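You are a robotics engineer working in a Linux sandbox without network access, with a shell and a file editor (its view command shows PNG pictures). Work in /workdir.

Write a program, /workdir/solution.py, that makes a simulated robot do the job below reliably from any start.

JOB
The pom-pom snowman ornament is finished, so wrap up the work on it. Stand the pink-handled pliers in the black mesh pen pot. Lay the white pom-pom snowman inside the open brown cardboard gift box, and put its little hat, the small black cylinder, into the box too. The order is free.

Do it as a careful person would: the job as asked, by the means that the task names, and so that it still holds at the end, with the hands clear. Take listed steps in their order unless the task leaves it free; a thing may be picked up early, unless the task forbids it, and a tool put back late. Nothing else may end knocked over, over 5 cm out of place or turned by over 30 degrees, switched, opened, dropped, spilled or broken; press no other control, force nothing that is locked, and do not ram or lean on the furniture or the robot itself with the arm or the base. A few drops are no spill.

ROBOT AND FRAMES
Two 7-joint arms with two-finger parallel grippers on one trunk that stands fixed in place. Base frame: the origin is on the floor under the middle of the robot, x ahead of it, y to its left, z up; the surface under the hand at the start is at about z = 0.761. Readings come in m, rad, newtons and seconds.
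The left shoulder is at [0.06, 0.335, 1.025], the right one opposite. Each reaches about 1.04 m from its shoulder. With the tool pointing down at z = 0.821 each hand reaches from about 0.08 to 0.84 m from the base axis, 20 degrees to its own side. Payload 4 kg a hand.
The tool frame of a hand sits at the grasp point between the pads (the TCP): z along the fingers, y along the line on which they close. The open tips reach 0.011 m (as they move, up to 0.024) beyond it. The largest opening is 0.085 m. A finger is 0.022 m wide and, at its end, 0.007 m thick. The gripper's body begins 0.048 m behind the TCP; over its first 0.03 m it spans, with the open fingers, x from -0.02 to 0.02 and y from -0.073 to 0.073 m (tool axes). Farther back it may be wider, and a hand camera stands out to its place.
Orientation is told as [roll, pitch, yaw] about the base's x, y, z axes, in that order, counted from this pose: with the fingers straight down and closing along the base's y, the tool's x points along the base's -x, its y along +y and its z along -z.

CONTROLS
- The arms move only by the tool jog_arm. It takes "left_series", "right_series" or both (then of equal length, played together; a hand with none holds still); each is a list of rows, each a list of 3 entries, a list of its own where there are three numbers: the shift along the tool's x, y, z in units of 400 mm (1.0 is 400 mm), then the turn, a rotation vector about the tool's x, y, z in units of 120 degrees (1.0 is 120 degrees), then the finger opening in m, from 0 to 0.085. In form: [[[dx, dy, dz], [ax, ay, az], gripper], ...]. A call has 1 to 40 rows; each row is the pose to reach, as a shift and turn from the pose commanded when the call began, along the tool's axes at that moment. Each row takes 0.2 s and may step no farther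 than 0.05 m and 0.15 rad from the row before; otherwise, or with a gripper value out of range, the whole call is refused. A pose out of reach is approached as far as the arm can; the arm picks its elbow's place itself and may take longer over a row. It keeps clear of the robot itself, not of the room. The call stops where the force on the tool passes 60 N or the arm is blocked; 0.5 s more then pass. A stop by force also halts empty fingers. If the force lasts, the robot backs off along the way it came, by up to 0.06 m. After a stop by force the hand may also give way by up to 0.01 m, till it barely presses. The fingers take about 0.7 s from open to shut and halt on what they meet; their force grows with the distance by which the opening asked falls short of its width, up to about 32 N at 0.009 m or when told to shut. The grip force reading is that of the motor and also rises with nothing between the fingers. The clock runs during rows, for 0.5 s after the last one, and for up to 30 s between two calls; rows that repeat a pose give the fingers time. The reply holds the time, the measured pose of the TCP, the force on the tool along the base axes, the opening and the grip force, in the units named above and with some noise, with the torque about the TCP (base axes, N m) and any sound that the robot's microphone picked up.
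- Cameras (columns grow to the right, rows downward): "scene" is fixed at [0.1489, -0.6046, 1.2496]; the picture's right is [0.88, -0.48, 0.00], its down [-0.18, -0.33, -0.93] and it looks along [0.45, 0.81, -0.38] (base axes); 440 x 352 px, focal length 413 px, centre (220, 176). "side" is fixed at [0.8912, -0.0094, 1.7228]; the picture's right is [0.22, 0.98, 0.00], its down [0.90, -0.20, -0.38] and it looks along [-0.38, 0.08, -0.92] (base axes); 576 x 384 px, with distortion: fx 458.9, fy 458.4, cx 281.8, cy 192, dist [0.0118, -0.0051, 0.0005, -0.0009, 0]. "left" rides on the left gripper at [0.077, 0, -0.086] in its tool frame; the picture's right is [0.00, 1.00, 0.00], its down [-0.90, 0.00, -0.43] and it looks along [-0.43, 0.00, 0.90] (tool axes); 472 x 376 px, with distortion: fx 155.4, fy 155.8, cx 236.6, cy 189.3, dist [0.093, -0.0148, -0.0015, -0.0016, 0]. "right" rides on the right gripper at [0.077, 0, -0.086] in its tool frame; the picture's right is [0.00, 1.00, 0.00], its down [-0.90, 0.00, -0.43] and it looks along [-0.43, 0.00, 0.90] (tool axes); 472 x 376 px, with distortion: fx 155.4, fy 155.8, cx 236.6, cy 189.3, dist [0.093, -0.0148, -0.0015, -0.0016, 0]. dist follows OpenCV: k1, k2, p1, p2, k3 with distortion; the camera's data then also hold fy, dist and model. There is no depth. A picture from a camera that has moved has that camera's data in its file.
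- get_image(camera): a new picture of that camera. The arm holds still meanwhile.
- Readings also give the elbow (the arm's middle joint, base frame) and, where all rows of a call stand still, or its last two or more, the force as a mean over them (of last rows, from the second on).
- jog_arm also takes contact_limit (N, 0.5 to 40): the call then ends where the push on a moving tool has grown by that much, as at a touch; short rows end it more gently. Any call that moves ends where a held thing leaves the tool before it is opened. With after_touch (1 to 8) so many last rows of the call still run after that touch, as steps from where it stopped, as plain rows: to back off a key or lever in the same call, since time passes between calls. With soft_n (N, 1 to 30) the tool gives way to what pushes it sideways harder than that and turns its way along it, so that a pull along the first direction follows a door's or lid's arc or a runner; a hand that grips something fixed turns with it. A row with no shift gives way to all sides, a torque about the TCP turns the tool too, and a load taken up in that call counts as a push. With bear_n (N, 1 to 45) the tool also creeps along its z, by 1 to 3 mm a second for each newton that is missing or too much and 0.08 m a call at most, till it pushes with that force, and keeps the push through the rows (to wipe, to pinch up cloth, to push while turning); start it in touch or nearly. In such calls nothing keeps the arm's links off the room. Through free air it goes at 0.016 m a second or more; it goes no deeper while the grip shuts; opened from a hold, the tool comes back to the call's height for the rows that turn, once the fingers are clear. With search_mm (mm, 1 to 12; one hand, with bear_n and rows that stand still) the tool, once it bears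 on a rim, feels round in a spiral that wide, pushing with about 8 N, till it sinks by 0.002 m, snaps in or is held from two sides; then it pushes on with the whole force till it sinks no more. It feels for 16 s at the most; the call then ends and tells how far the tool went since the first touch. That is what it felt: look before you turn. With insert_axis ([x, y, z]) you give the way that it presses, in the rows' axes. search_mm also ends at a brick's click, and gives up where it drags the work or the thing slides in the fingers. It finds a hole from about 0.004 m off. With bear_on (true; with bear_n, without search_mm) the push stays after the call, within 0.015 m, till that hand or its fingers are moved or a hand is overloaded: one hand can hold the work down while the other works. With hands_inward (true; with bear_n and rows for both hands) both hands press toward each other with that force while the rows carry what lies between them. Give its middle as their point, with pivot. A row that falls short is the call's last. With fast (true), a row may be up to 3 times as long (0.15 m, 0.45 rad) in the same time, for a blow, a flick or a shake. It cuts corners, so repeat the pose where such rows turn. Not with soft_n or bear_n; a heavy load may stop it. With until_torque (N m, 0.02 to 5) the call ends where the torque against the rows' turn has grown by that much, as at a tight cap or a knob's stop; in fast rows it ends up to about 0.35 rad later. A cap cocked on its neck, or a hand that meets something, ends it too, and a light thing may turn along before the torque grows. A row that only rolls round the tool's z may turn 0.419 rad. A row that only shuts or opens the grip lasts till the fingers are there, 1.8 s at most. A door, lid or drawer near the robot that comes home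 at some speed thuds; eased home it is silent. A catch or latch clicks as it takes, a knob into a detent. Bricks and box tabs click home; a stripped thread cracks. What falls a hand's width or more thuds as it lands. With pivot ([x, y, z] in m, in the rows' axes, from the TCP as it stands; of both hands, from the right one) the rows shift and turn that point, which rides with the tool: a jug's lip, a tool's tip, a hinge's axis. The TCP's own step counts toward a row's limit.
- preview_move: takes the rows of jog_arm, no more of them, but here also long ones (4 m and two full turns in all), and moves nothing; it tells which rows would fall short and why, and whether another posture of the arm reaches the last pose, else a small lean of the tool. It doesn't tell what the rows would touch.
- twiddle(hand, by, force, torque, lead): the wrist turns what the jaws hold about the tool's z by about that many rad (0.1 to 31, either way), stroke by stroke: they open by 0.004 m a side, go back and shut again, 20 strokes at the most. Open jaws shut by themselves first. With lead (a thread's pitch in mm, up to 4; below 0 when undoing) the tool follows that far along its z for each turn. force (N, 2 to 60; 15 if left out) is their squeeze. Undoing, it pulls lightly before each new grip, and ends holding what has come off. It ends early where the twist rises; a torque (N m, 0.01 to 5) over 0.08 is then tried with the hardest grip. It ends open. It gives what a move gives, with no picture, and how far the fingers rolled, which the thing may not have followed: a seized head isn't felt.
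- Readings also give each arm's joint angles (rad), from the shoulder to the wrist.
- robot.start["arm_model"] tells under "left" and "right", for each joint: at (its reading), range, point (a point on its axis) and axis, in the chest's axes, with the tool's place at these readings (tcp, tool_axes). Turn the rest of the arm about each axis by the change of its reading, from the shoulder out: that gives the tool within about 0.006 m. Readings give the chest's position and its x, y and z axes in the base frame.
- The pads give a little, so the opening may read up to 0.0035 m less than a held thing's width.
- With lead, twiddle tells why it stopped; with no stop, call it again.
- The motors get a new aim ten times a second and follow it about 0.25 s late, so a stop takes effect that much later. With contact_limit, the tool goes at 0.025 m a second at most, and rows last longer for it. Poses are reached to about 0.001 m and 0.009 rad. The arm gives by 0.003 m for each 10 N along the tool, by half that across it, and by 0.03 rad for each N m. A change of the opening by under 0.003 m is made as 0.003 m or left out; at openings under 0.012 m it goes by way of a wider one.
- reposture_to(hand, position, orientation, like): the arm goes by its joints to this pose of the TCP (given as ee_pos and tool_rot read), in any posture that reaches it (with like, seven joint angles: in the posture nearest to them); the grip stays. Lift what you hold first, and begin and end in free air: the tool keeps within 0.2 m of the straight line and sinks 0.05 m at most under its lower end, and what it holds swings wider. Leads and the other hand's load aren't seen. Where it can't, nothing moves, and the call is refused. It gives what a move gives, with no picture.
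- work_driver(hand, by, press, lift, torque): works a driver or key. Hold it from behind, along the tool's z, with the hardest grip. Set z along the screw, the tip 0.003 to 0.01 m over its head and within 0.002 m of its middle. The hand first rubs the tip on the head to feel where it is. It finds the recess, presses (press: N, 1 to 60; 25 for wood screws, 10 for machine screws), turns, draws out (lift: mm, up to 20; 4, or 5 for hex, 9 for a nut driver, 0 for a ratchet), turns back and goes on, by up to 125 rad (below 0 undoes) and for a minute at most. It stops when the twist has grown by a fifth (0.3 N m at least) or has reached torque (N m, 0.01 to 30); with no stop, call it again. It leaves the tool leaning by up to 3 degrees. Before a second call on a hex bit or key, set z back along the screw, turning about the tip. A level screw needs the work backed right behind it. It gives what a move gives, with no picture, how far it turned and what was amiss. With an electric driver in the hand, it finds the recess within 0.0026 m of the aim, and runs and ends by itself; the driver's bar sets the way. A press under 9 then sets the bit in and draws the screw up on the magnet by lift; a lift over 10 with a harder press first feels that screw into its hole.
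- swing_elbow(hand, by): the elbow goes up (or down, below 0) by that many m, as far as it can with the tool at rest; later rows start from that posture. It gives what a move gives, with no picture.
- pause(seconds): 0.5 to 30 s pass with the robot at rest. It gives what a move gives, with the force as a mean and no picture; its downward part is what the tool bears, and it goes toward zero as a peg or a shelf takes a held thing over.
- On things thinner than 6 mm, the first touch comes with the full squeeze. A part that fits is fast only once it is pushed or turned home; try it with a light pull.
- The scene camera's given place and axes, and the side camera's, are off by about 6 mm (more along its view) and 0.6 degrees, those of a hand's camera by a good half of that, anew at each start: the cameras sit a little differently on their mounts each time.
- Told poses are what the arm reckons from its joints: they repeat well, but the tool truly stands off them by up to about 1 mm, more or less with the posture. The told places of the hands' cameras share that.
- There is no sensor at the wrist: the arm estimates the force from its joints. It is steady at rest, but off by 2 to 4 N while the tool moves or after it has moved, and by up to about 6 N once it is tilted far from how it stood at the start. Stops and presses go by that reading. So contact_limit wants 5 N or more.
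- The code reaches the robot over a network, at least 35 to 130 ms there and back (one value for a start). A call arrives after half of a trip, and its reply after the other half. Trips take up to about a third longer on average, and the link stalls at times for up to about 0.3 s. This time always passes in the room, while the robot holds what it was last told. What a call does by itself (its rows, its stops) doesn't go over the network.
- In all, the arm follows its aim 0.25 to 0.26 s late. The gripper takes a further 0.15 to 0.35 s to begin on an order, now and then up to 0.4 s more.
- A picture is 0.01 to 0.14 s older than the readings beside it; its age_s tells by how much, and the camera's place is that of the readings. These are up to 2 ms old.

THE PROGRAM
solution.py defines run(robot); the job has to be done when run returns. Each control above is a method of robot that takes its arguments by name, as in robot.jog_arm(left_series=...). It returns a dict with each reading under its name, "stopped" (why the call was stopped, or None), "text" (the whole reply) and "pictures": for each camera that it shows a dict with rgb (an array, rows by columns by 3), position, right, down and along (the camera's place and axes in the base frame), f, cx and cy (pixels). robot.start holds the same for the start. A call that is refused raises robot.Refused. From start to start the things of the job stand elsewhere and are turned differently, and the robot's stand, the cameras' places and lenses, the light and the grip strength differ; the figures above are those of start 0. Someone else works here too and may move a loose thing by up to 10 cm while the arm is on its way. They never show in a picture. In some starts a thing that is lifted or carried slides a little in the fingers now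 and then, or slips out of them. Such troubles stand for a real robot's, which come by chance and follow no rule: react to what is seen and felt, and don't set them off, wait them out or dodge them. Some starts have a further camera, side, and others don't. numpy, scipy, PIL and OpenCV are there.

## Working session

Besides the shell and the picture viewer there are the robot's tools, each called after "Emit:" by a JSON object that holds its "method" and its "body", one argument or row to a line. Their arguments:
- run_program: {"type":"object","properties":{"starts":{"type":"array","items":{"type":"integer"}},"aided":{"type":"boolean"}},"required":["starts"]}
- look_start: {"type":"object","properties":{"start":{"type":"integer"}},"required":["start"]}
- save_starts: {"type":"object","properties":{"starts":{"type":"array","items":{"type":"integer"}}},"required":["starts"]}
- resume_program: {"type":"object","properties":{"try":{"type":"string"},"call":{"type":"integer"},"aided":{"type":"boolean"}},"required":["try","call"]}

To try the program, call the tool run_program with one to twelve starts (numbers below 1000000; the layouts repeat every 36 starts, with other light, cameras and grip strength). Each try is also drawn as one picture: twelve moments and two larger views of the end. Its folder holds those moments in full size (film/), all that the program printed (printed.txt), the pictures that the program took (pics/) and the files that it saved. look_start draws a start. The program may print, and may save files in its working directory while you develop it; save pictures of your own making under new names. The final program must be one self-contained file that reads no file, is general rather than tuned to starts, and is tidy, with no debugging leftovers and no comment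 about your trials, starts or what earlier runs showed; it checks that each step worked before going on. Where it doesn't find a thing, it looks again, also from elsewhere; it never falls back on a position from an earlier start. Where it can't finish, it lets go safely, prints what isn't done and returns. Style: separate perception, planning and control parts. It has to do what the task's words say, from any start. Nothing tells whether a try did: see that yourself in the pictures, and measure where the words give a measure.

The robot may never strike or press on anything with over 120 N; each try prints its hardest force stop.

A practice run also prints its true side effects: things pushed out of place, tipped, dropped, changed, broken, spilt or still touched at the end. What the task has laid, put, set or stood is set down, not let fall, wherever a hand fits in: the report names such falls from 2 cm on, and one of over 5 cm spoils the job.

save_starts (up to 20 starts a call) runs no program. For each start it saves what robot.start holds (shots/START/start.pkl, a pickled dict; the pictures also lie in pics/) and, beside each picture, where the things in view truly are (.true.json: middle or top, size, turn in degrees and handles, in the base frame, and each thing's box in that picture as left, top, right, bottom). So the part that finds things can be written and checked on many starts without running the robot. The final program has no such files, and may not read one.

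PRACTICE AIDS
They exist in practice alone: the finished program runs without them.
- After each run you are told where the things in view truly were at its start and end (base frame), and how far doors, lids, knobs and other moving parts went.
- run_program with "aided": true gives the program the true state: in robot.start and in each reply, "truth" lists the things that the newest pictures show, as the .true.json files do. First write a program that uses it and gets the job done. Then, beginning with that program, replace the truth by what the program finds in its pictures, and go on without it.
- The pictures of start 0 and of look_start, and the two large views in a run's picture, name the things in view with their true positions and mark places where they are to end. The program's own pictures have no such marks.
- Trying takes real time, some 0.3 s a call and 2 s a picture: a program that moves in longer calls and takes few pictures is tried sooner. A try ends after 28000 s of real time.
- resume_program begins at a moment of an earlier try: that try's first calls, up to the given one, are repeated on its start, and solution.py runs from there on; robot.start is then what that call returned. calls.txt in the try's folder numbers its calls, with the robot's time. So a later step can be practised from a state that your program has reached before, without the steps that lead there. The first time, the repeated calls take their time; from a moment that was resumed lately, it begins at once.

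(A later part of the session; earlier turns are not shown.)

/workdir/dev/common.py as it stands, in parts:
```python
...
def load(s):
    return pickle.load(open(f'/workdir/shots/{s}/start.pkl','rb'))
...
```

Emit:
{"method": "run_program", "body": {
  "starts": [9,21,26,27,28,29,30,31,32,24],
  "aided": true
}}

```text
start 9: the program ran to its end; ended at 154 s after 113 calls; force stops 0; side effects: none; picture: runs/016_start9/film.png
truly, at the start (base frame, m): cutting pliers middle [0.567, 0.106, 0.766], turned 130.0 degrees; pen pot middle [0.868, 0.011, 0.81], turned 138.0 degrees; pom-pom snowman middle [0.536, -0.151, 0.784]; gift box top [0.684, -0.117, 0.765], turned -42.0 degrees; toy hat crown middle [0.346, -0.026, 0.772], turned -63.0 degrees; gift box middle [0.684, -0.117, 0.796], turned -42.0 degrees; glue gun middle [0.494, -0.222, 0.81], turned 3.0 degrees; glue gun trigger middle [0.479, -0.223, 0.791], turned to -0.0 degrees (shut 0.0, open 16.0); drip tile middle [0.572, -0.23, 0.763], turned -87.0 degrees; pliers handle middle [0.582, 0.121, 0.766], turned to -0.0 degrees (shut 0.0, open 38.0); checked ribbon middle [0.674, 0.17, 0.766], its own corners [[0.687, 0.194, 0.763], [0.615, 0.156, 0.761], [0.616, 0.155, 0.77], [0.687, 0.194, 0.772]], 36% lying open; ribbon spool middle [0.682, 0.167, 0.767], turned -69.0 degrees; yarn ball middle [0.808, -0.212, 0.806], turned -115.0 degrees; pipe cleaner middle [0.691, 0.017, 0.763]; yarn end middle [0.786, -0.152, 0.776]; pipe cleaner middle [0.731, 0.125, 0.763]
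truly, at the end (base frame, m): cutting pliers middle [0.882, -0.004, 0.843], turned 154.0 degrees; pen pot middle [0.868, 0.011, 0.81], turned 138.0 degrees; pom-pom snowman middle [0.678, -0.118, 0.789]; gift box top [0.684, -0.117, 0.765], turned -42.0 degrees; toy hat crown middle [0.707, -0.107, 0.776], turned -76.0 degrees; gift box middle [0.684, -0.117, 0.796], turned -42.0 degrees; pliers handle middle [0.889, 0.018, 0.841], turned to 1.6 degrees (shut 0.0, open 38.0); pipe cleaner middle [0.691, 0.017, 0.763]; pipe cleaner middle [0.731, 0.125, 0.763]; grey second winding arch middle [0.778, 0.194, 0.769], turned to 0.0 degrees (shut 0.0, open 120.0); pom-pom maker middle [0.791, 0.199, 0.771], turned -60.0 degrees; ribbon spool middle [0.682, 0.167, 0.767], turned -69.0 degrees; grey first winding arch middle [0.803, 0.204, 0.769], turned to -0.0 degrees (shut 0.0, open 120.0); checked ribbon middle [0.674, 0.17, 0.766], its own corners [[0.687, 0.194, 0.763], [0.615, 0.156, 0.761], [0.616, 0.155, 0.77], [0.687, 0.194, 0.772]], 36% lying open; brown first winding arch middle [0.854, 0.207, 0.769], turned to 0.0 degrees (shut 0.0, open 120.0); pom-pom maker middle [0.84, 0.216, 0.771], turned -115.0 degrees
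truly, parts that move: glue gun trigger turns from 0 (shut) to 16 (open) degrees: -0 at the start, -0 to -0 on the way, -0 at the end; pliers handle turns from 0 (shut) to 38 (open) degrees: -0 at the start, -0 to 1.6 on the way, 1.6 at the end; grey second winding arch turns from 0 (shut) to 120 (open) degrees: 0 at the start, 0 to 0 on the way, 0 at the end; grey first winding arch turns from 0 (shut) to 120 (open) degrees: -0 at the start, -0 to -0 on the way, -0 at the end; brown second winding arch turns from 0 (shut) to 120 (open) degrees: -0 at the start, -0 to -0 on the way, -0 at the end; wire stand turns from 0 (shut) to 100 (open) degrees: -0 at the start, -0 to -0 on the way, -0 at the end; heat switch slides from 0 (shut) to 5 (open) mm: -0 at the start, -0 to -0 on the way, -0 at the end; brown first winding arch turns from 0 (shut) to 120 (open) degrees: 0 at the start, 0 to 0 on the way, 0 at the end
Done: the hat into the box.
Done: the snowman into the box.
Done: the pliers into the pot.
t 154 looks 38 cpu 39

start 21: the program ran to its end; ended at 137 s after 107 calls; force stops 0; side effects: none; picture: runs/016_start21/film.png
truly, at the start (base frame, m): cutting pliers middle [0.448, 0.572, 0.766], turned -12.0 degrees; pen pot middle [0.708, 0.763, 0.81], turned -12.0 degrees; pom-pom snowman middle [0.535, 0.372, 0.784]; gift box top [0.734, 0.336, 0.765], turned -59.0 degrees; toy hat crown middle [0.45, 0.352, 0.772], turned -150.0 degrees; gift box middle [0.734, 0.336, 0.796], turned -59.0 degrees; glue gun middle [0.556, 0.292, 0.81], turned 48.0 degrees; pliers handle middle [0.444, 0.551, 0.766], turned to -0.0 degrees (shut 0.0, open 38.0)
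truly, at the end (base frame, m): cutting pliers middle [0.729, 0.765, 0.843], turned -145.0 degrees; pen pot middle [0.708, 0.763, 0.81], turned -11.0 degrees; pom-pom snowman middle [0.734, 0.333, 0.789]; gift box top [0.734, 0.336, 0.765], turned -59.0 degrees; toy hat crown middle [0.762, 0.332, 0.776], turned -145.0 degrees; gift box middle [0.734, 0.336, 0.796], turned -59.0 degrees; pliers handle middle [0.718, 0.783, 0.841], turned to 0.0 degrees (shut 0.0, open 38.0); pipe cleaner middle [0.479, 0.705, 0.763]; pipe cleaner middle [0.526, 0.6, 0.763]; pom-pom maker middle [0.469, 0.8, 0.771], turned -15.0 degrees; grey second winding arch middle [0.463, 0.787, 0.769], turned to 0.0 degrees (shut 0.0, open 120.0); grey first winding arch middle [0.474, 0.812, 0.769], turned to -0.0 degrees (shut 0.0, open 120.0); brown first winding arch middle [0.508, 0.85, 0.769], turned to 0.0 degrees (shut 0.0, open 120.0); yarn end middle [0.713, 0.548, 0.776]; pom-pom maker middle [0.492, 0.847, 0.771], turned -70.0 degrees; brown second winding arch middle [0.476, 0.843, 0.769], turned to -0.0 degrees (shut 0.0, open 120.0)
truly, parts that move: pliers handle turns from 0 (shut) to 38 (open) degrees: -0 at the start, -0 to -0 on the way, 0 at the end; grey second winding arch turns from 0 (shut) to 120 (open) degrees: 0 at the start, 0 to 0 on the way, 0 at the end; heat switch slides from 0 (shut) to 5 (open) mm: -0 at the start, -0 to -0 on the way, -0 at the end; wire stand turns from 0 (shut) to 100 (open) degrees: -0 at the start, -0 to -0 on the way, -0 at the end; glue gun trigger turns from 0 (shut) to 16 (open) degrees: -0 at the start, -0 to -0 on the way, -0 at the end; grey first winding arch turns from 0 (shut) to 120 (open) degrees: -0 at the start, -0 to -0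 on the way, -0 at the end; brown second winding arch turns from 0 (shut) to 120 (open) degrees: -0 at the start, -0 to -0 on the way, -0 at the end; brown first winding arch turns from 0 (shut) to 120 (open) degrees: 0 at the start, 0 to 0 on the way, 0 at the end
Done: the hat into the box.
Done: the snowman into the box.
Done: the pliers into the pot.
t 136 looks 36 cpu 31

start 26: the program ran to its end; ended at 146 s after 113 calls; force stops 0; side effects: none; picture: runs/016_start26/film.png
truly, at the start (base frame, m): cutting pliers middle [0.53, -0.031, 0.766], turned -62.0 degrees; pen pot middle [0.856, 0.147, 0.81], turned -169.0 degrees; pom-pom snowman middle [0.685, -0.178, 0.784]; gift box top [0.74, -0.06, 0.765], turned 0.0 degrees; toy hat crown middle [0.642, -0.078, 0.775], turned -152.0 degrees; gift box middle [0.74, -0.06, 0.796], turned 0.0 degrees; checked ribbon middle [0.557, 0.147, 0.766], its own corners [[0.548, 0.173, 0.763], [0.525, 0.095, 0.761], [0.526, 0.095, 0.77], [0.548, 0.173, 0.772]], 36% lying open; ribbon spool middle [0.564, 0.15, 0.767], turned -24.0 degrees; grey second winding arch middle [0.613, 0.237, 0.769], turned to 0.0 degrees (shut 0.0, open 120.0); pom-pom maker middle [0.619, 0.25, 0.771], turned -15.0 degrees; pipe cleaner middle [0.629, 0.155, 0.763]; grey first winding arch middle [0.624, 0.262, 0.769], turned to -0.0 degrees (shut 0.0, open 120.0); brown second winding arch middle [0.626, 0.293, 0.769], turned to -0.0 degrees (shut 0.0, open 120.0); pliers handle middle [0.512, -0.043, 0.766], turned to -0.0 degrees (shut 0.0, open 38.0); pom-pom maker middle [0.642, 0.297, 0.771], turned -70.0 degrees; brown first winding arch middle [0.658, 0.3, 0.769], turned to 0.0 degrees (shut 0.0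, open 120.0)
truly, at the end (base frame, m): cutting pliers middle [0.847, 0.14, 0.834], turned -20.0 degrees; pen pot middle [0.857, 0.147, 0.81], turned -169.0 degrees; pom-pom snowman middle [0.727, -0.063, 0.795]; gift box top [0.74, -0.06, 0.765], turned 0.0 degrees; toy hat crown middle [0.753, -0.036, 0.776], turned -82.0 degrees; gift box middle [0.74, -0.06, 0.796], turned 0.0 degrees; pliers handle middle [0.855, 0.16, 0.833], turned to -0.0 degrees (shut 0.0, open 38.0); pipe cleaner middle [0.629, 0.155, 0.763]; pipe cleaner middle [0.676, 0.05, 0.763]; pom-pom maker middle [0.619, 0.25, 0.771], turned -15.0 degrees; grey second winding arch middle [0.613, 0.237, 0.769], turned to 0.0 degrees (shut 0.0, open 120.0); grey first winding arch middle [0.624, 0.262, 0.769], turned to -0.0 degrees (shut 0.0, open 120.0); brown first winding arch middle [0.658, 0.3, 0.769], turned to 0.0 degrees (shut 0.0, open 120.0); pom-pom maker middle [0.642, 0.297, 0.771], turned -70.0 degrees; brown second winding arch middle [0.626, 0.293, 0.769], turned to -0.0 degrees (shut 0.0, open 120.0); ribbon spool middle [0.564, 0.15, 0.767], turned -24.0 degrees
truly, parts that move: grey second winding arch turns from 0 (shut) to 120 (open) degrees: 0 at the start, 0 to 0 on the way, 0 at the end; grey first winding arch turns from 0 (shut) to 120 (open) degrees: -0 at the start, -0 to -0 on the way, -0 at the end; brown second winding arch turns from 0 (shut) to 120 (open) degrees: -0 at the start, -0 to -0 on the way, -0 at the end; pliers handle turns from 0 (shut) to 38 (open) degrees: -0 at the start, -0 to -0 on the way, -0 at the end; brown first winding arch turns from 0 (shut) to 120 (open) degrees: 0 at the start, 0 to 0 on the way, 0 at the end; wire stand turns from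 0 (shut) to 100 (open) degrees: -0 at the start, -0 to -0 on the way, -0 at the end; glue gun trigger turns from 0 (shut) to 16 (open) degrees: -0 at the start, -0 to -0 on the way, -0 at the end; heat switch slides from 0 (shut) to 5 (open) mm: -0 at the start, -0 to -0 on the way, -0 at the end
Done: the hat into the box.
Done: the snowman into the box.
Done: the pliers into the pot.
t 146 looks 38 cpu 35

start 27: the program ran to its end; ended at 148 s after 107 calls; force stops 0; side effects: none; picture: runs/016_start27/film.png
truly, at the start (base frame, m): cutting pliers middle [0.454, 0.566, 0.766], turned 179.0 degrees; pen pot middle [0.748, 0.723, 0.81], turned 6.0 degrees; pom-pom snowman middle [0.585, 0.372, 0.784]; gift box top [0.64, 0.49, 0.765], turned 0.0 degrees; toy hat crown middle [0.472, 0.212, 0.772], turned -32.0 degrees; gift box middle [0.64, 0.49, 0.796], turned 0.0 degrees; pliers handle middle [0.453, 0.588, 0.766], turned to -0.0 degrees (shut 0.0, open 38.0)
truly, at the end (base frame, m): cutting pliers middle [0.767, 0.725, 0.842], turned -148.0 degrees; pen pot middle [0.748, 0.723, 0.81], turned 6.0 degrees; pom-pom snowman middle [0.638, 0.495, 0.789]; gift box top [0.64, 0.49, 0.765], turned 0.0 degrees; toy hat crown middle [0.659, 0.468, 0.776], turned 81.0 degrees; gift box middle [0.64, 0.49, 0.796], turned 0.0 degrees; pliers handle middle [0.755, 0.743, 0.841], turned to 0.0 degrees (shut 0.0, open 38.0); pipe cleaner middle [0.576, 0.6, 0.763]; pipe cleaner middle [0.529, 0.705, 0.763]; yarn end middle [0.763, 0.548, 0.776]; grey second winding arch middle [0.513, 0.787, 0.769], turned to 0.0 degrees (shut 0.0, open 120.0); pom-pom maker middle [0.519, 0.8, 0.771], turned -15.0 degrees; grey first winding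 arch middle [0.524, 0.812, 0.769], turned to -0.0 degrees (shut 0.0, open 120.0); ribbon spool middle [0.464, 0.7, 0.767], turned -24.0 degrees; yarn ball middle [0.821, 0.521, 0.806], turned -70.0 degrees; brown first winding arch middle [0.558, 0.85, 0.769], turned to 0.0 degrees (shut 0.0, open 120.0)
truly, parts that move: pliers handle turns from 0 (shut) to 38 (open) degrees: -0 at the start, -0 to -0 on the way, 0 at the end; grey second winding arch turns from 0 (shut) to 120 (open) degrees: 0 at the start, 0 to 0 on the way, 0 at the end; grey first winding arch turns from 0 (shut) to 120 (open) degrees: -0 at the start, -0 to -0 on the way, -0 at the end; brown second winding arch turns from 0 (shut) to 120 (open) degrees: -0 at the start, -0 to -0 on the way, -0 at the end; wire stand turns from 0 (shut) to 100 (open) degrees: -0 at the start, -0 to -0 on the way, -0 at the end; heat switch slides from 0 (shut) to 5 (open) mm: -0 at the start, -0 to -0 on the way, -0 at the end; glue gun trigger turns from 0 (shut) to 16 (open) degrees: -0 at the start, -0 to -0 on the way, -0 at the end; brown first winding arch turns from 0 (shut) to 120 (open) degrees: 0 at the start, 0 to 0 on the way, 0 at the end
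Done: the hat into the box.
Done: the snowman into the box.
Done: the pliers into the pot.
t 148 looks 36 cpu 39

start 28: the program ran to its end; ended at 153 s after 113 calls; force stops 0; side effects: none; picture: runs/016_start28/film.png
truly, at the start (base frame, m): cutting pliers middle [0.572, 0.138, 0.766], turned 78.0 degrees; pen pot middle [0.887, 0.058, 0.81], turned -54.0 degrees; pom-pom snowman middle [0.571, -0.115, 0.784]; gift box top [0.715, -0.087, 0.765], turned 143.0 degrees; toy hat crown middle [0.359, -0.018, 0.772], turned -137.0 degrees; gift box middle [0.715, -0.087, 0.796], turned 143.0 degrees; glue gun middle [0.529, -0.187, 0.81], turned 3.0 degrees; glue gun trigger middle [0.514, -0.188, 0.791], turned to -0.0 degrees (shut 0.0, open 16.0); pliers handle middle [0.593, 0.135, 0.766], turned to -0.0 degrees (shut 0.0, open 38.0); drip tile middle [0.607, -0.195, 0.763], turned -87.0 degrees; checked ribbon middle [0.71, 0.205, 0.766], its own corners [[0.722, 0.23, 0.763], [0.651, 0.191, 0.761], [0.651, 0.191, 0.77], [0.722, 0.23, 0.772]], 36% lying open; ribbon spool middle [0.717, 0.202, 0.767], turned -69.0 degrees
truly, at the end (base frame, m): cutting pliers middle [0.896, 0.05, 0.844], turned -107.0 degrees; pen pot middle [0.887, 0.058, 0.81], turned -54.0 degrees; pom-pom snowman middle [0.716, -0.091, 0.789]; gift box top [0.715, -0.087, 0.765], turned 143.0 degrees; toy hat crown middle [0.741, -0.081, 0.776], turned -120.0 degrees; gift box middle [0.715, -0.087, 0.796], turned 143.0 degrees; pliers handle middle [0.904, 0.07, 0.841], turned to 0.0 degrees (shut 0.0, open 38.0); pipe cleaner middle [0.766, 0.16, 0.763]; pipe cleaner middle [0.726, 0.053, 0.763]; ribbon spool middle [0.717, 0.202, 0.767],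 turned -69.0 degrees; grey second winding arch middle [0.814, 0.229, 0.769], turned to 0.0 degrees (shut 0.0, open 120.0); checked ribbon middle [0.71, 0.205, 0.766], its own corners [[0.722, 0.23, 0.763], [0.651, 0.191, 0.761], [0.651, 0.191, 0.77], [0.722, 0.23, 0.772]], 36% lying open; pom-pom maker middle [0.826, 0.234, 0.771], turned -60.0 degrees; grey first winding arch middle [0.839, 0.239, 0.769], turned to -0.0 degrees (shut 0.0, open 120.0); pom-pom maker middle [0.876, 0.251, 0.771], turned -115.0 degrees; brown first winding arch middle [0.889, 0.242, 0.769], turned to 0.0 degrees (shut 0.0, open 120.0)
truly, parts that move: glue gun trigger turns from 0 (shut) to 16 (open) degrees: -0 at the start, -0 to -0 on the way, -0 at the end; pliers handle turns from 0 (shut) to 38 (open) degrees: -0 at the start, -0 to -0 on the way, 0 at the end; grey second winding arch turns from 0 (shut) to 120 (open) degrees: 0 at the start, 0 to 0 on the way, 0 at the end; grey first winding arch turns from 0 (shut) to 120 (open) degrees: -0 at the start, -0 to -0 on the way, -0 at the end; brown second winding arch turns from 0 (shut) to 120 (open) degrees: -0 at the start, -0 to -0 on the way, -0 at the end; wire stand turns from 0 (shut) to 100 (open) degrees: -0 at the start, -0 to -0 on the way, -0 at the end; heat switch slides from 0 (shut) to 5 (open) mm: -0 at the start, -0 to -0 on the way, -0 at the end; brown first winding arch turns from 0 (shut) to 120 (open) degrees: 0 at the start, 0 to 0 on the way, 0 at the end
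Done: the hat into the box.
Done: the snowman into the box.
Done: the pliers into the pot.
t 153 looks 38 cpu 35

start 29: the program ran to its end; ended at 155 s after 112 calls; force stops 0; side effects: none; picture: runs/016_start29/film.png
truly, at the start (base frame, m): cutting pliers middle [0.3, 0.348, 0.766], turned 91.0 degrees; pen pot middle [0.682, 0.562, 0.81], turned -100.0 degrees; pom-pom snowman middle [0.485, 0.222, 0.784]; gift box top [0.54, 0.34, 0.765], turned 0.0 degrees; toy hat crown middle [0.428, 0.307, 0.772], turned 54.0 degrees; gift box middle [0.54, 0.34, 0.796], turned 0.0 degrees; glue gun middle [0.506, 0.142, 0.81], turned 48.0 degrees; glue gun trigger middle [0.497, 0.131, 0.791], turned to -0.0 degrees (shut 0.0, open 16.0); pipe cleaner middle [0.476, 0.45, 0.763]; pipe cleaner middle [0.429, 0.555, 0.763]; ribbon spool middle [0.364, 0.55, 0.767], turned -24.0 degrees; checked ribbon middle [0.357, 0.547, 0.766], its own corners [[0.348, 0.573, 0.763], [0.325, 0.495, 0.761], [0.326, 0.495, 0.77], [0.348, 0.573, 0.772]], 36% lying open; pliers handle middle [0.322, 0.35, 0.766], turned to -0.0 degrees (shut 0.0, open 38.0); drip tile middle [0.567, 0.192, 0.763], turned -42.0 degrees; grey second winding arch middle [0.413, 0.637, 0.769], turned to 0.0 degrees (shut 0.0, open 120.0); pom-pom maker middle [0.419, 0.65, 0.771], turned -15.0 degrees
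truly, at the end (base frame, m): cutting pliers middle [0.677, 0.551, 0.834], turned 12.0 degrees; pen pot middle [0.682, 0.562, 0.81], turned -99.0 degrees; pom-pom snowman middle [0.541, 0.339, 0.789]; toy hat crown middle [0.552, 0.364, 0.776], turned 94.0 degrees; gift box middle [0.54, 0.34, 0.796], turned 0.0 degrees; pliers handle middle [0.674, 0.573, 0.833], turned to -0.0 degrees (shut 0.0, open 38.0); yarn end middle [0.663, 0.398, 0.776]; pipe cleaner middle [0.476, 0.45, 0.763]; yarn ball middle [0.721, 0.371, 0.806], turned -70.0 degrees; pipe cleaner middle [0.429, 0.555, 0.763]; grey second winding arch middle [0.413, 0.637, 0.769], turned to 0.0 degrees (shut 0.0, open 120.0); pom-pom maker middle [0.419, 0.65, 0.771], turned -15.0 degrees; grey first winding arch middle [0.424, 0.662, 0.769], turned to -0.0 degrees (shut 0.0, open 120.0); brown first winding arch middle [0.458, 0.7, 0.769], turned to 0.0 degrees (shut 0.0, open 120.0); ribbon spool middle [0.364, 0.55, 0.767], turned -24.0 degrees; pom-pom maker middle [0.442, 0.697, 0.771], turned -70.0 degrees
truly, parts that move: glue gun trigger turns from 0 (shut) to 16 (open) degrees: -0 at the start, -0 to -0 on the way, -0 at the end; pliers handle turns from 0 (shut) to 38 (open) degrees: -0 at the start, -0 to 0.1 on the way, -0 at the end; grey second winding arch turns from 0 (shut) to 120 (open) degrees: 0 at the start, 0 to 0 on the way, 0 at the end; grey first winding arch turns from 0 (shut) to 120 (open) degrees: -0 at the start, -0 to -0 on the way, -0 at the end; brown second winding arch turns from 0 (shut) to 120 (open) degrees: -0 at the start, -0 to -0 on the way, -0 at the end; brown first winding arch turns from 0 (shut) to 120 (open) degrees: 0 at the start, 0 to 0 on the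 way, 0 at the end; wire stand turns from 0 (shut) to 100 (open) degrees: -0 at the start, -0 to -0 on the way, -0 at the end; heat switch slides from 0 (shut) to 5 (open) mm: -0 at the start, -0 to -0 on the way, -0 at the end
Done: the hat into the box.
Done: the snowman into the box.
Done: the pliers into the pot.
t 155 looks 38 cpu 39

start 30: the program ran to its end; ended at 165 s after 126 calls; force stops 0; side effects: none; picture: runs/016_start30/film.png
truly, at the start (base frame, m): cutting pliers middle [0.72, 0.172, 0.766], turned -108.0 degrees; pen pot middle [0.833, 0.177, 0.81], turned -12.0 degrees; pom-pom snowman middle [0.635, -0.128, 0.784]; gift box top [0.69, -0.01, 0.765], turned 0.0 degrees; toy hat crown middle [0.483, -0.094, 0.772], turned -4.0 degrees; gift box middle [0.69, -0.01, 0.796], turned 0.0 degrees; checked ribbon middle [0.507, 0.197, 0.766], its own corners [[0.498, 0.223, 0.763], [0.475, 0.145, 0.761], [0.476, 0.145, 0.77], [0.498, 0.223, 0.772]], 36% lying open; ribbon spool middle [0.514, 0.2, 0.767], turned -24.0 degrees; grey second winding arch middle [0.563, 0.287, 0.769], turned to 0.0 degrees (shut 0.0, open 120.0); pipe cleaner middle [0.579, 0.205, 0.763]; pom-pom maker middle [0.569, 0.3, 0.771], turned -15.0 degrees; grey first winding arch middle [0.574, 0.312, 0.769], turned to -0.0 degrees (shut 0.0, open 120.0); brown second winding arch middle [0.576, 0.343, 0.769], turned to -0.0 degrees (shut 0.0, open 120.0); pom-pom maker middle [0.592, 0.347, 0.771], turned -70.0 degrees; glue gun middle [0.656, -0.208, 0.81], turned 48.0 degrees; brown first winding arch middle [0.608, 0.35, 0.769], turned to 0.0 degrees (shut 0.0, open 120.0)
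truly, at the end (base frame, m): cutting pliers middle [0.851, 0.167, 0.842], turned -178.0 degrees; pen pot middle [0.833, 0.177, 0.81], turned -12.0 degrees; pom-pom snowman middle [0.672, -0.014, 0.789]; toy hat crown middle [0.701, 0.016, 0.776], turned -71.0 degrees; gift box middle [0.684, -0.011, 0.796], turned 1.0 degrees; pliers handle middle [0.851, 0.188, 0.84], turned to 0.0 degrees (shut 0.0, open 38.0); pipe cleaner middle [0.626, 0.1, 0.763]; pipe cleaner middle [0.579, 0.205, 0.763]; yarn end middle [0.813, 0.048, 0.776]; grey second winding arch middle [0.563, 0.287, 0.769], turned to 0.0 degrees (shut 0.0, open 120.0); pom-pom maker middle [0.569, 0.3, 0.771], turned -15.0 degrees; grey first winding arch middle [0.574, 0.312, 0.769], turned to -0.0 degrees (shut 0.0, open 120.0); brown first winding arch middle [0.608, 0.35, 0.769], turned to 0.0 degrees (shut 0.0, open 120.0); pom-pom maker middle [0.592, 0.347, 0.771], turned -70.0 degrees; yarn ball middle [0.871, 0.021, 0.806], turned -70.0 degrees; brown second winding arch middle [0.576, 0.343, 0.769], turned to -0.0 degrees (shut 0.0, open 120.0)
truly, parts that move: grey second winding arch turns from 0 (shut) to 120 (open) degrees: 0 at the start, 0 to 0 on the way, 0 at the end; grey first winding arch turns from 0 (shut) to 120 (open) degrees: -0 at the start, -0 to -0 on the way, -0 at the end; brown second winding arch turns from 0 (shut) to 120 (open) degrees: -0 at the start, -0 to -0 on the way, -0 at the end; brown first winding arch turns from 0 (shut) to 120 (open) degrees: 0 at the start, 0 to 0 on the way, 0 at the end; pliers handle turns from 0 (shut) to 38 (open) degrees: -0 at the start, -0 to -0 on the way, 0 at the end; wire stand turns from 0 (shut) to 100 (open) degrees: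 -0 at the start, -0 to -0 on the way, -0 at the end; glue gun trigger turns from 0 (shut) to 16 (open) degrees: -0 at the start, -0 to -0 on the way, -0 at the end; heat switch slides from 0 (shut) to 5 (open) mm: -0 at the start, -0 to -0 on the way, -0 at the end
Setback with the hat: the hat is no longer where it was.
Done: the hat into the box.
Done: the snowman into the box.
Done: the pliers into the pot.
t 165 looks 43 cpu 42

start 31: the program ran to its end; ended at 173 s after 127 calls; force stops 0; side effects: none; picture: runs/016_start31/film.png
truly, at the start (base frame, m): cutting pliers middle [0.477, -0.008, 0.766], turned 39.0 degrees; pen pot middle [0.921, -0.06, 0.81], turned -136.0 degrees; pom-pom snowman middle [0.571, -0.186, 0.784]; gift box top [0.676, -0.14, 0.765], turned -24.0 degrees; toy hat crown middle [0.586, -0.029, 0.772], turned -142.0 degrees; gift box middle [0.676, -0.14, 0.796], turned -24.0 degrees; glue gun middle [0.529, -0.258, 0.81], turned 3.0 degrees; wire stand middle [0.565, -0.256, 0.767], turned to -0.0 degrees (shut 0.0, open 100.0); drip tile middle [0.607, -0.265, 0.763], turned -87.0 degrees; pliers handle middle [0.492, -0.024, 0.766], turned to -0.0 degrees (shut 0.0, open 38.0)
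truly, at the end (base frame, m): cutting pliers middle [0.935, -0.074, 0.842], turned 154.0 degrees; pen pot middle [0.921, -0.06, 0.81], turned -136.0 degrees; pom-pom snowman middle [0.685, -0.149, 0.795]; gift box top [0.676, -0.14, 0.765], turned -24.0 degrees; toy hat crown middle [0.699, -0.122, 0.776], turned 28.0 degrees; gift box middle [0.677, -0.14, 0.796], turned -24.0 degrees; pliers handle middle [0.941, -0.053, 0.841], turned to 0.0 degrees (shut 0.0, open 38.0); pipe cleaner middle [0.726, -0.018, 0.763]; pipe cleaner middle [0.766, 0.089, 0.763]; yarn end middle [0.821, -0.187, 0.776]; grey second winding arch middle [0.814, 0.159, 0.769], turned to 0.0 degrees (shut 0.0, open 120.0); pom-pom maker middle [0.826, 0.164, 0.771], turned -60.0 degrees; ribbon spool middle [0.717, 0.132, 0.767], turned -69.0 degrees; grey first winding arch middle [0.839, 0.168, 0.769], turned to -0.0 degrees (shut 0.0, open 120.0); checked ribbon middle [0.71, 0.135, 0.766], its own corners [[0.722, 0.159, 0.763], [0.651, 0.12, 0.761], [0.651, 0.12, 0.77], [0.722, 0.159, 0.772]], 36% lying open; brown first winding arch middle [0.889, 0.171, 0.769], turned to 0.0 degrees (shut 0.0, open 120.0)
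truly, parts that move: wire stand turns from 0 (shut) to 100 (open) degrees: -0 at the start, -0 to -0 on the way, -0 at the end; pliers handle turns from 0 (shut) to 38 (open) degrees: -0 at the start, -0 to -0 on the way, 0 at the end; grey second winding arch turns from 0 (shut) to 120 (open) degrees: 0 at the start, 0 to 0 on the way, 0 at the end; grey first winding arch turns from 0 (shut) to 120 (open) degrees: -0 at the start, -0 to -0 on the way, -0 at the end; brown second winding arch turns from 0 (shut) to 120 (open) degrees: -0 at the start, -0 to -0 on the way, -0 at the end; glue gun trigger turns from 0 (shut) to 16 (open) degrees: -0 at the start, -0 to -0 on the way, -0 at the end; heat switch slides from 0 (shut) to 5 (open) mm: -0 at the start, -0 to -0 on the way, -0 at the end; brown first winding arch turns from 0 (shut) to 120 (open) degrees: 0 at the start, 0 to 0 on the way, 0 at the end
Setback with the pliers: the pliers is no longer where it was.
Done: the hat into the box.
Done: the snowman into the box.
Done: the pliers into the pot.
t 173 looks 43 cpu 46

start 32: the program ran to its end; ended at 152 s after 113 calls; force stops 0; side effects: none; picture: runs/016_start32/film.png
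truly, at the start (base frame, m): cutting pliers middle [0.579, 0.056, 0.766], turned -35.0 degrees; pen pot middle [0.908, -0.15, 0.81], turned -33.0 degrees; pom-pom snowman middle [0.536, -0.221, 0.784]; gift box top [0.658, -0.177, 0.765], turned -45.0 degrees; toy hat crown middle [0.324, -0.213, 0.772], turned -103.0 degrees; gift box middle [0.658, -0.177, 0.796], turned -45.0 degrees; glue gun middle [0.494, -0.293, 0.81], turned 3.0 degrees; pliers handle middle [0.567, 0.037, 0.766], turned to 0.0 degrees (shut 0.0, open 38.0); glue gun trigger middle [0.479, -0.294, 0.791], turned to -0.0 degrees (shut 0.0, open 16.0); checked ribbon middle [0.674, 0.099, 0.766], its own corners [[0.687, 0.124, 0.763], [0.615, 0.085, 0.761], [0.616, 0.085, 0.77], [0.687, 0.124, 0.772]], 36% lying open; ribbon spool middle [0.682, 0.096, 0.767], turned -69.0 degrees; pipe cleaner middle [0.691, -0.053, 0.763]; drip tile middle [0.572, -0.301, 0.763], turned -87.0 degrees; pipe cleaner middle [0.731, 0.054, 0.763]; grey second winding arch middle [0.778, 0.123, 0.769], turned to 0.0 degrees (shut 0.0, open 120.0); pom-pom maker middle [0.791, 0.128, 0.771], turned -60.0 degrees
truly, at the end (base frame, m): cutting pliers middle [0.928, -0.155, 0.842], turned -168.0 degrees; pen pot middle [0.908, -0.15, 0.81], turned -33.0 degrees; pom-pom snowman middle [0.662, -0.173, 0.789]; gift box top [0.658, -0.177, 0.765], turned -45.0 degrees; toy hat crown middle [0.639, -0.197, 0.776], turned -87.0 degrees; gift box middle [0.658, -0.177, 0.796], turned -45.0 degrees; pliers handle middle [0.923, -0.134, 0.841], turned to 0.0 degrees (shut 0.0, open 38.0); yarn end middle [0.786, -0.223, 0.776]; yarn ball middle [0.808, -0.283, 0.806], turned -115.0 degrees; pipe cleaner middle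 [0.691, -0.053, 0.763]; pipe cleaner middle [0.731, 0.054, 0.763]; drip tile middle [0.572, -0.301, 0.763], turned -87.0 degrees; grey second winding arch middle [0.778, 0.123, 0.769], turned to 0.0 degrees (shut 0.0, open 120.0); ribbon spool middle [0.682, 0.096, 0.767], turned -69.0 degrees; pom-pom maker middle [0.791, 0.128, 0.771], turned -60.0 degrees; checked ribbon middle [0.674, 0.099, 0.766], its own corners [[0.687, 0.124, 0.763], [0.615, 0.085, 0.761], [0.616, 0.085, 0.77], [0.687, 0.124, 0.772]], 36% lying open
truly, parts that move: pliers handle turns from 0 (shut) to 38 (open) degrees: 0 at the start, 0 to 0 on the way, 0 at the end; glue gun trigger turns from 0 (shut) to 16 (open) degrees: -0 at the start, -0 to -0 on the way, -0 at the end; grey second winding arch turns from 0 (shut) to 120 (open) degrees: 0 at the start, 0 to 0 on the way, 0 at the end; grey first winding arch turns from 0 (shut) to 120 (open) degrees: -0 at the start, -0 to -0 on the way, -0 at the end; brown second winding arch turns from 0 (shut) to 120 (open) degrees: -0 at the start, -0 to -0 on the way, -0 at the end; wire stand turns from 0 (shut) to 100 (open) degrees: -0 at the start, -0 to -0 on the way, -0 at the end; heat switch slides from 0 (shut) to 5 (open) mm: -0 at the start, -0 to -0 on the way, -0 at the end; brown first winding arch turns from 0 (shut) to 120 (open) degrees: 0 at the start, 0 to 0 on the way, 0 at the end
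Done: the hat into the box.
Done: the snowman into the box.
Done: the pliers into the pot.
t 152 looks 38 cpu 39

start 24: the program ran to its end; ended at 170 s after 116 calls; force stops 0; side effects: none; picture: runs/016_start24/film.png
truly, at the start (base frame, m): cutting pliers middle [0.464, -0.049, 0.766], turned -52.0 degrees; pen pot middle [0.749, 0.217, 0.81], turned 129.0 degrees; pom-pom snowman middle [0.585, -0.178, 0.784]; gift box top [0.64, -0.06, 0.765], turned 0.0 degrees; toy hat crown middle [0.363, 0.105, 0.772], turned -22.0 degrees; gift box middle [0.64, -0.06, 0.796], turned 0.0 degrees; pliers handle middle [0.447, -0.063, 0.766], turned to -0.0 degrees (shut 0.0, open 38.0); glue gun middle [0.606, -0.258, 0.81], turned 48.0 degrees; glue gun trigger middle [0.596, -0.269, 0.791], turned to -0.0 degrees (shut 0.0, open 16.0); ribbon spool middle [0.464, 0.15, 0.767], turned -24.0 degrees; checked ribbon middle [0.457, 0.147, 0.766], its own corners [[0.448, 0.173, 0.763], [0.425, 0.095, 0.761], [0.426, 0.095, 0.77], [0.448, 0.173, 0.772]], 36% lying open; grey second winding arch middle [0.513, 0.237, 0.769], turned to 0.0 degrees (shut 0.0, open 120.0); pom-pom maker middle [0.519, 0.25, 0.771], turned -15.0 degrees; grey first winding arch middle [0.524, 0.262, 0.769], turned to -0.0 degrees (shut 0.0, open 120.0); brown second winding arch middle [0.526, 0.293, 0.769], turned to -0.0 degrees (shut 0.0, open 120.0); pipe cleaner middle [0.529, 0.155, 0.763]
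truly, at the end (base frame, m): cutting pliers middle [0.768, 0.224, 0.842], turned -125.0 degrees; pen pot middle [0.749, 0.217, 0.81], turned 129.0 degrees; pom-pom snowman middle [0.632, -0.06, 0.789]; gift box top [0.64, -0.06, 0.765], turned 0.0 degrees; toy hat crown middle [0.664, -0.087, 0.776], turned 87.0 degrees; gift box middle [0.64, -0.06, 0.796], turned 0.0 degrees; pliers handle middle [0.75, 0.237, 0.84], turned to 0.0 degrees (shut 0.0, open 38.0); pipe cleaner middle [0.576, 0.05, 0.763]; pipe cleaner middle [0.529, 0.155, 0.763]; yarn end middle [0.763, -0.002, 0.776]; grey second winding arch middle [0.513, 0.237, 0.769], turned to 0.0 degrees (shut 0.0, open 120.0); pom-pom maker middle [0.519, 0.25, 0.771], turned -15.0 degrees; grey first winding arch middle [0.524, 0.262, 0.769], turned to -0.0 degrees (shut 0.0, open 120.0); brown first winding arch middle [0.558, 0.3, 0.769], turned to 0.0 degrees (shut 0.0, open 120.0); pom-pom maker middle [0.542, 0.297, 0.771], turned -70.0 degrees; brown second winding arch middle [0.526, 0.293, 0.769], turned to -0.0 degrees (shut 0.0, open 120.0)
truly, parts that move: pliers handle turns from 0 (shut) to 38 (open) degrees: -0 at the start, -0 to -0 on the way, 0 at the end; glue gun trigger turns from 0 (shut) to 16 (open) degrees: -0 at the start, -0 to -0 on the way, -0 at the end; grey second winding arch turns from 0 (shut) to 120 (open) degrees: 0 at the start, 0 to 0 on the way, 0 at the end; grey first winding arch turns from 0 (shut) to 120 (open) degrees: -0 at the start, -0 to -0 on the way, -0 at the end; brown second winding arch turns from 0 (shut) to 120 (open) degrees: -0 at the start, -0 to -0 on the way, -0 at the end; brown first winding arch turns from 0 (shut) to 120 (open) degrees: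 0 at the start, 0 to 0 on the way, 0 at the end; wire stand turns from 0 (shut) to 100 (open) degrees: -0 at the start, -0 to -0 on the way, -0 at the end; heat switch slides from 0 (shut) to 5 (open) mm: -0 at the start, -0 to -0 on the way, -0 at the end
Done: the hat into the box.
Done: the snowman into the box.
Done: the pliers into the pot.
t 170 looks 38 cpu 41
```

```bash
cd /workdir && python dev/brief.py 016; cat dev/brief.py; sed 's/ q \[[^]]*\]//' runs/016_start30/calls.log | cut -c1-170 | awk '/plan snowman/{f=1} f' | head -45
```

```text
== 016_start9 hat 0.29-0.84 s0 sno 0.43-0.54 s9 pli 0.74-0.78 s0 | 
== 016_start21 hat 0.54-0.88 s0 sno 0.48-0.55 s10 pli 0.72-0.75 s0 | 
== 016_start24 hat 0.00-0.87 s0 sno 0.43-0.51 s0 pli 0.71-0.75 s0 | 
== 016_start26 hat 0.61-0.79 s0 sno 0.45-0.59 s0 pli 0.58-0.72 s0 | 
== 016_start27 hat 0.54-0.85 s0 sno 0.39-0.62 s9 pli 0.65-0.74 s0 | 
== 016_start28 hat 0.51-0.89 s0 sno 0.50-0.54 s0 pli 0.58-0.76 s0 | 
== 016_start29 hat 0.55-0.89 s0 sno 0.49-0.59 s0 pli 0.44-0.55 s0 | 
== 016_start30 hat 0.01-0.87 s0 sno 0.49-0.61 s0 pli 0.74-0.78 s0 | 
    look 8 UNCONFIRMED hat sight 1.00 agree 0.00 shift 40
== 016_start31 hat 0.42-0.72 s0 sno 0.54-0.68 s13 pli 0.75-0.78 s0 | 
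    look 25 ['right'] load snowman seen True merit 0.54 slid 13 d[-2,0,-9] [0,11,0]
    look 30 UNCONFIRMED pliers sight 0.59 agree 0.00 shift 114
== 016_start32 hat 0.45-0.87 s0 sno 0.47-0.49 s8 pli 0.77-0.78 s0 | 
import sys,re,glob
for d in sorted(glob.glob('/workdir/runs/%s*'%sys.argv[1]),key=lambda d:int(d.split('start')[1])):
    L=open(d+'/calls.log').read().replace(', ',',').split('\n'); out=[]; mer={}; plans=[]; hold=[]
    for i,l in enumerate(L):
        m=re.search(r'load (\w+) seen (\w+) merit (\S+) slid (\d+)',l)
        if m:
            mer.setdefault(m[1],[]).append((float(m[3]),int(m[4])))
            if m[2]=='False' or int(m[4])>12: out.append(l.strip())
        elif 'UNCONF' in l or 'NOT FOUND' in l: out.append(re.search(r'look \d+',next(x for x in L[i::-1] if 'look' in x))[0]+' '+l.strip())
        elif 'stopped' in l or 'sound' in l or 'heard' in l or 'short' in l: out.append(re.sub(r'q \[.*?\] ','',l)[:190])
        elif l.strip().startswith('plan'): plans.append(re.sub(r"[(')]|tilt|plan | \S+s$",'',l.strip()))
        elif 'search' in l:
            m=re.search(r"search (\w+) .*\(\[(.*?)\].*true \[(.*?)\]",l)
            e=max(abs(int(a)-int(b)) for a,b in zip(m[2].split(','),m[3].split(',')))
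            if e>16 and not (m[1]=='pliers' and e<28): out.append(l.strip())
    print('==',d.split('/')[-1],' '.join('%s %.2f-%.2f s%d'%(k[:3],min(v)[0],max(v)[0],max(x[1] for x in v)) for k,v in mer.items()),'|',' ; '.join(plans[1::2]) if len(sys.argv)>2 else '')
    for o in out[:14]: print('   ',o)
    if len(out)>14: print('    ...',len(out))
      plan snowman ('right', 0.066, [0.8, 2.4, 5.0], 'tilt', 8) 4.4s
92 pick r 13  [618, -133, 940] [0, 8, 175] F [2, 0, 0] w 0.067 0.0  
   look 21 ['right'] 
      plan snowman ('right', 0.066, [0.8, 2.4, 4.0], 'tilt', 8) 4.2s
98 pick r 1  [619, -133, 899] [0, 8, 174] F [1, -1, 0] w 0.067 0.0  
   look 22 ['right'] 
99 pick r 2  [618, -134, 863] [0, 8, 174] F [0, -1, -1] w 0.067 0.0  
   look 23 ['right'] 
100 pick r 1  [619, -134, 858] [0, 8, 174] F [1, -1, 1] w 0.067 0.1  
103 pick r 3 G [618, -134, 803] [0, 8, 174] F [-2, -1, 0] w 0.067 0.0  
   look 24 ['right'] 
105 pick r 1  [618, -134, 804] [0, 8, 174] F [-1, -1, 2] w 0.0216 5.3  
107 pick/rise r 6  [618, -134, 923] [0, 8, 174] F [0, -1, -2] w 0.0212 3.3  
   look 25 ['right'] load snowman seen True merit 0.61 slid 0 d[0, 0, 0] [0, 0, 0]
111 place r 17  [691, -20, 954] [7, -4, -70] F [0, -1, 0] w 0.0212 3.4  
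   look 26 ['right', 'scene', 'side'] load snowman seen True merit 0.53 slid 0 d[0, 0, 0] [0, 0, 0]
113 place r 1  [689, -19, 934] [7, -4, -70] F [0, 0, 0] w 0.0212 3.6  
   look 27 ['right'] load snowman seen True merit 0.53 slid 0 d[0, 0, 0] [0, 0, 0]
114 place r 2  [689, -20, 895] [7, -4, -70] F [0, 0, 0] w 0.0212 2.6  
   look 28 ['right'] load snowman seen True merit 0.53 slid 0 d[0, 0, 0] [0, 0, 0]
115 place r 1  [690, -19, 894] [7, -4, -70] F [0, -1, 0] w 0.0212 2.9  
117 place r 2 G [690, -18, 858] [7, -5, -70] F [0, 0, 0] w 0.0212 3.1  
   look 29 ['right'] load snowman seen True merit 0.53 slid 0 d[0, 0, 0] [0, 0, 0]
120 place r 2 G [690, -19, 819] [7, -4, -70] F [1, 0, -1] w 0.0212 2.8  
   look 30 ['right'] load snowman seen True merit 0.49 slid 0 d[0, 0, 0] [0, 0, 0]
121 place/let_go r 1  [690, -20, 819] [7, -4, -70] F [0, 0, -1] w 0.0583 0.1  
123 place/rise r 5  [690, -19, 906] [7, -4, -70] F [3, -1, 0] w 0.0583 0.0  
   look 31 ['right', 'scene', 'side'] 
      search snowman 3 views ([670, -12, 791], 'tilt', 0, 'agree 0.87', 'stowed') true [672, -14, 789]
      plan pliers ('left', np.float64(0.07), [2.6, 0.0, 32.0], 'tilt', 0) 0.6s
130 pick/use r 21  [383, -459, 1341] [0, 35, 159] F [0, 0, 1] w 0.0583 0.1  
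134 pick l 16  [724, 214, 938] [0, 0, -108] F [-2, 0, 0] w 0.0706 0.0  
   look 32 ['left'] 
      plan pliers ('left', np.float64(0.07), [2.4, 0.0, 27.0], 'tilt', 0) 0.6s
137 pick l 2  [722, 211, 896] [0, 0, -108] F [0, 0, -1] w 0.0706 0.1  
   look 33 ['left'] 
138 pick l 3  [722, 211, 840] [0, 0, -108] F [-1, 1, 0] w 0.0706 0.0  
   look 34 ['left'] 
139 pick l 1  [722, 211, 835] [0, 0, -108] F [0, 1, 0] w 0.0706 0.0  
142 pick l 3 G [722, 211, 780] [0, 0, -108] F [1, 2, 0] w 0.0706 0.0  
   look 35 ['left'] 
144 pick l 1  [722, 212, 781] [0, 0, -108] F [0, 2, 1] w 0.054 42.8  
146 pick/rise l 7  [721, 212, 903] [0, 0, -108] F [0, 0, -3] w 0.054 42.9  
   look 36 ['left'] load pliers seen True merit 0.78 slid 0 d[0, 0, 0] [0, 0, 0]
150 place l 14  [713, 200, 978] [1, 40, 171] F [0, 2, -1] w 0.054 43.2  
```

```bash
cd /workdir && cat > dev/moves.py <<'E'
# tells at which looks things other than the load truly moved
import pickle,sys,glob,numpy as np
for d in sorted(glob.glob('/workdir/runs/%s*'%sys.argv[1]),key=lambda d:int(d.split('start')[1])):
    L=pickle.load(open(d+'/log.pkl','rb'))['log']; last={}; out=[]
    N={'pliers':'cutting pliers','snowman':'pom-pom snowman','hat':'toy hat crown'}; held=None
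    for i,e in enumerate(L):
        now=N[e['load']['name']] if e['load'] else None
        for n,t in e['truth'].items():
            if 'centre' not in t or n in('pliers handle','pipe cleaner','pom-pom maker'): continue
            c=np.array(t['centre'])
            if n in last and n not in(now,held) and np.abs(c-last[n]).max()>0.0025: out.append('%d %s %s %s'%(i,e['tag'],n,np.rint((c-last[n])*1e3).astype(int).tolist()))
            if n not in last or n in(now,held) or np.abs(c-last[n]).max()>0.0025: last[n]=c
        held=now
    print(d.split('/')[-1],' | '.join(out))
E
python dev/moves.py 016; python dev/moves.py 015; python dev/moves.py 014
```

```text
016_start9 
016_start21 
016_start24 25 place toy hat crown [13, -8, 0]
016_start26 
016_start27 24 place toy hat crown [1, -3, 0]
016_start28 
016_start29 
016_start30 8 pick toy hat crown [48, 82, 0] | 30 place toy hat crown [3, 4, 0] | 31 place toy hat crown [-6, -1, 0] | 31 place gift box [-6, -1, 0]
016_start31 26 place toy hat crown [2, 4, 0] | 29 pick cutting pliers [10, -17, 0] | 30 pick cutting pliers [16, -28, 0]
016_start32 25 place toy hat crown [-4, -2, 0]
015_start9 19 pick yarn clipping [-15, -14, 0] | 25 pick pom-pom snowman [1, 0, -4] | 28 pick pom-pom snowman [-122, -356, 422] | 40 pick yarn clipping [-29, 22, 0] | 41 pick yarn clipping [29, -22, 0] | 44 locate clothes peg [48, -22, 0] | 48 pick clothes peg [-48, 22, 0] | 50 pick yarn clipping [1, 17, 0] | 51 pick yarn clipping [-16, -2, 0] | 52 recover yarn clipping [15, -15, 0] | 54 locate clothes peg [48, -22, 0] | 60 pick yarn clipping [-29, 22, 0] | 61 pick yarn clipping [29, -22, 0] | 68 pick clothes peg [-48, 22, 0] | 70 pick yarn clipping [15, 14, 0] | 71 pick yarn clipping [-30, 1, 0] | 72 recover yarn clipping [15, -15, 0] | 74 locate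 clothes peg [48, -22, 0] | 80 pick yarn clipping [-29, 22, 0] | 81 pick yarn clipping [29, -22, 0] | 85 pick clothes peg [-48, 22, 0] | 87 pick yarn clipping [15, 14, 0] | 88 pick yarn clipping [-30, 1, 0] | 89 recover yarn clipping [15, -15, 0] | 99 place/locate yarn clipping [15, 14, 0] | 122 recover pen pot [12, 1, 0]
015_start11 26 place toy hat crown [-1, 3, 0]
015_start12 25 place toy hat crown [4, 3, 0] | 31 pick checked ribbon [-2, 6, 0]
015_start15 
015_start16 6 pick toy hat crown [-30, -77, 0]
015_start17 32 place toy hat crown [6, -1, 1] | 33 place toy hat crown [5, 5, -1]
015_start19 26 place toy hat crown [1, 3, 0]
015_start20 25 place toy hat crown [1, -4, 0] | 26 place toy hat crown [-1, -4, 0]
015_start21 
015_start22 6 pick toy hat crown [71, 51, 0] | 28 place toy hat crown [0, -3, 0]
015_start23 25 place toy hat crown [6, 5, 0]
015_start25 25 place toy hat crown [-3, 9, 0]
014_start2 8 pick toy hat crown [-10, -58, 0]
014_start3 
014_start4 9 recover toy hat crown [19, 33, 4] | 10 pick toy hat crown [-1, 6, -4] | 33 place toy hat crown [3, -9, 0]
014_start6 25 place toy hat crown [0, 7, 0]
014_start7 8 pick toy hat crown [33, -60, 0]
014_start8 25 place toy hat crown [3, 6, 0] | 31 recover cutting pliers [4, 0, 0]
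014_start10 26 place toy hat crown [8, -5, 0]
014_start33 26 place toy hat crown [3, 6, 0] | 26 place gift box [2, 3, 0] | 31 recover cutting pliers [60, -35, -3]
```

```bash
cd /workdir && tail -22 runs/015_start9/calls.txt | cut -c1-150; printf 'def run(robot):\n    robot.pause(seconds=0.5)\n' > solution.py
```

```text
405 612.4 s get_image
406 615.1 s jog_arm
407 615.4 s get_image
408 615.6 s get_image
409 615.7 s get_image
410 618.8 s jog_arm
411 619.0 s get_image
412 619.1 s get_image
413 619.2 s get_image
414 633.4 s jog_arm
415 633.5 s get_image
416 633.7 s get_image
417 633.8 s get_image
418 648.4 s jog_arm
419 648.5 s get_image
420 648.7 s get_image
421 648.8 s get_image
422 655.1 s jog_arm
423 656.1 s jog_arm
424 656.3 s get_image
425 656.4 s get_image
426 656.6 s get_image
```

Emit:
{"method": "resume_program", "body": {
  "try": "015_start9",
  "call": 414
}}

```text
start 9: the program ran to its end; ended at 635 s after 1 calls; force stops 0; side effects: snowman is still touched; picture: runs/017_start9/film.png
truly, at the start (base frame, m): cutting pliers middle [0.567, 0.106, 0.766], turned 130.0 degrees; pen pot middle [0.868, 0.011, 0.81], turned 138.0 degrees; pom-pom snowman middle [0.536, -0.151, 0.784]; gift box top [0.684, -0.117, 0.765], turned -42.0 degrees; toy hat crown middle [0.346, -0.026, 0.772], turned -63.0 degrees; gift box middle [0.684, -0.117, 0.796], turned -42.0 degrees; glue gun middle [0.494, -0.222, 0.81], turned 3.0 degrees; glue gun trigger middle [0.479, -0.223, 0.791], turned to -0.0 degrees (shut 0.0, open 16.0); drip tile middle [0.572, -0.23, 0.763], turned -87.0 degrees; pliers handle middle [0.582, 0.121, 0.766], turned to -0.0 degrees (shut 0.0, open 38.0); checked ribbon middle [0.674, 0.17, 0.766], its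 own corners [[0.687, 0.194, 0.763], [0.615, 0.156, 0.761], [0.616, 0.155, 0.77], [0.687, 0.194, 0.772]], 36% lying open; ribbon spool middle [0.682, 0.167, 0.767], turned -69.0 degrees; yarn ball middle [0.808, -0.212, 0.806], turned -115.0 degrees; pipe cleaner middle [0.691, 0.017, 0.763]; yarn end middle [0.786, -0.152, 0.776]; pipe cleaner middle [0.731, 0.125, 0.763]
truly, at the end (base frame, m): cutting pliers middle [0.873, 0.009, 0.843], turned 176.0 degrees; pen pot middle [0.88, 0.012, 0.81], turned 137.0 degrees; pom-pom snowman middle [0.397, -0.502, 1.307]; gift box top [0.684, -0.117, 0.765], turned -42.0 degrees; toy hat crown middle [0.706, -0.11, 0.776], turned -74.0 degrees; gift box middle [0.684, -0.117, 0.796], turned -42.0 degrees; pliers handle middle [0.893, 0.006, 0.836], turned to 0.0 degrees (shut 0.0, open 38.0); pipe cleaner middle [0.731, 0.125, 0.763]; pipe cleaner middle [0.691, 0.017, 0.763]; grey second winding arch middle [0.778, 0.196, 0.769], turned to 0.0 degrees (shut 0.0, open 120.0); pom-pom maker middle [0.791, 0.2, 0.771], turned -61.0 degrees; grey first winding arch middle [0.803, 0.205, 0.769], turned to 0.0 degrees (shut 0.0, open 120.0); ribbon spool middle [0.682, 0.167, 0.767], turned -69.0 degrees; brown first winding arch middle [0.854, 0.207, 0.769], turned to 0.0 degrees (shut 0.0, open 120.0); pom-pom maker middle [0.841, 0.216, 0.771], turned -115.0 degrees; checked ribbon middle [0.674, 0.17, 0.766], its own corners [[0.687, 0.194, 0.763], [0.615, 0.156, 0.761], [0.616, 0.155, 0.77], [0.687, 0.194, 0.772]], 36% lying open
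truly, parts that move: glue gun trigger turns from 0 (shut) to 16 (open) degrees: -0 at the start, -0 to -0 on the way, -0 at the end; pliers handle turns from 0 (shut) to 38 (open) degrees: -0 at the start, -0 to -0 on the way, 0 at the end; grey second winding arch turns from 0 (shut) to 120 (open) degrees: 0 at the start, 0 to 0 on the way, 0 at the end; grey first winding arch turns from 0 (shut) to 120 (open) degrees: -0 at the start, -0 to -0 on the way, 0 at the end; brown second winding arch turns from 0 (shut) to 120 (open) degrees: -0 at the start, -0 to -0 on the way, -0 at the end; brown first winding arch turns from 0 (shut) to 120 (open) degrees: 0 at the start, 0 to 0 on the way, 0 at the end; clothes peg leg turns from 0 (shut) to 13 (open) degrees: -0 at the start, -0 to -0 on the way, -0 at the end; clothes peg leg turns from 0 (shut) to 13 (open) degrees: -0 at the start, -0 to -0 on the way, -0 at the end
```

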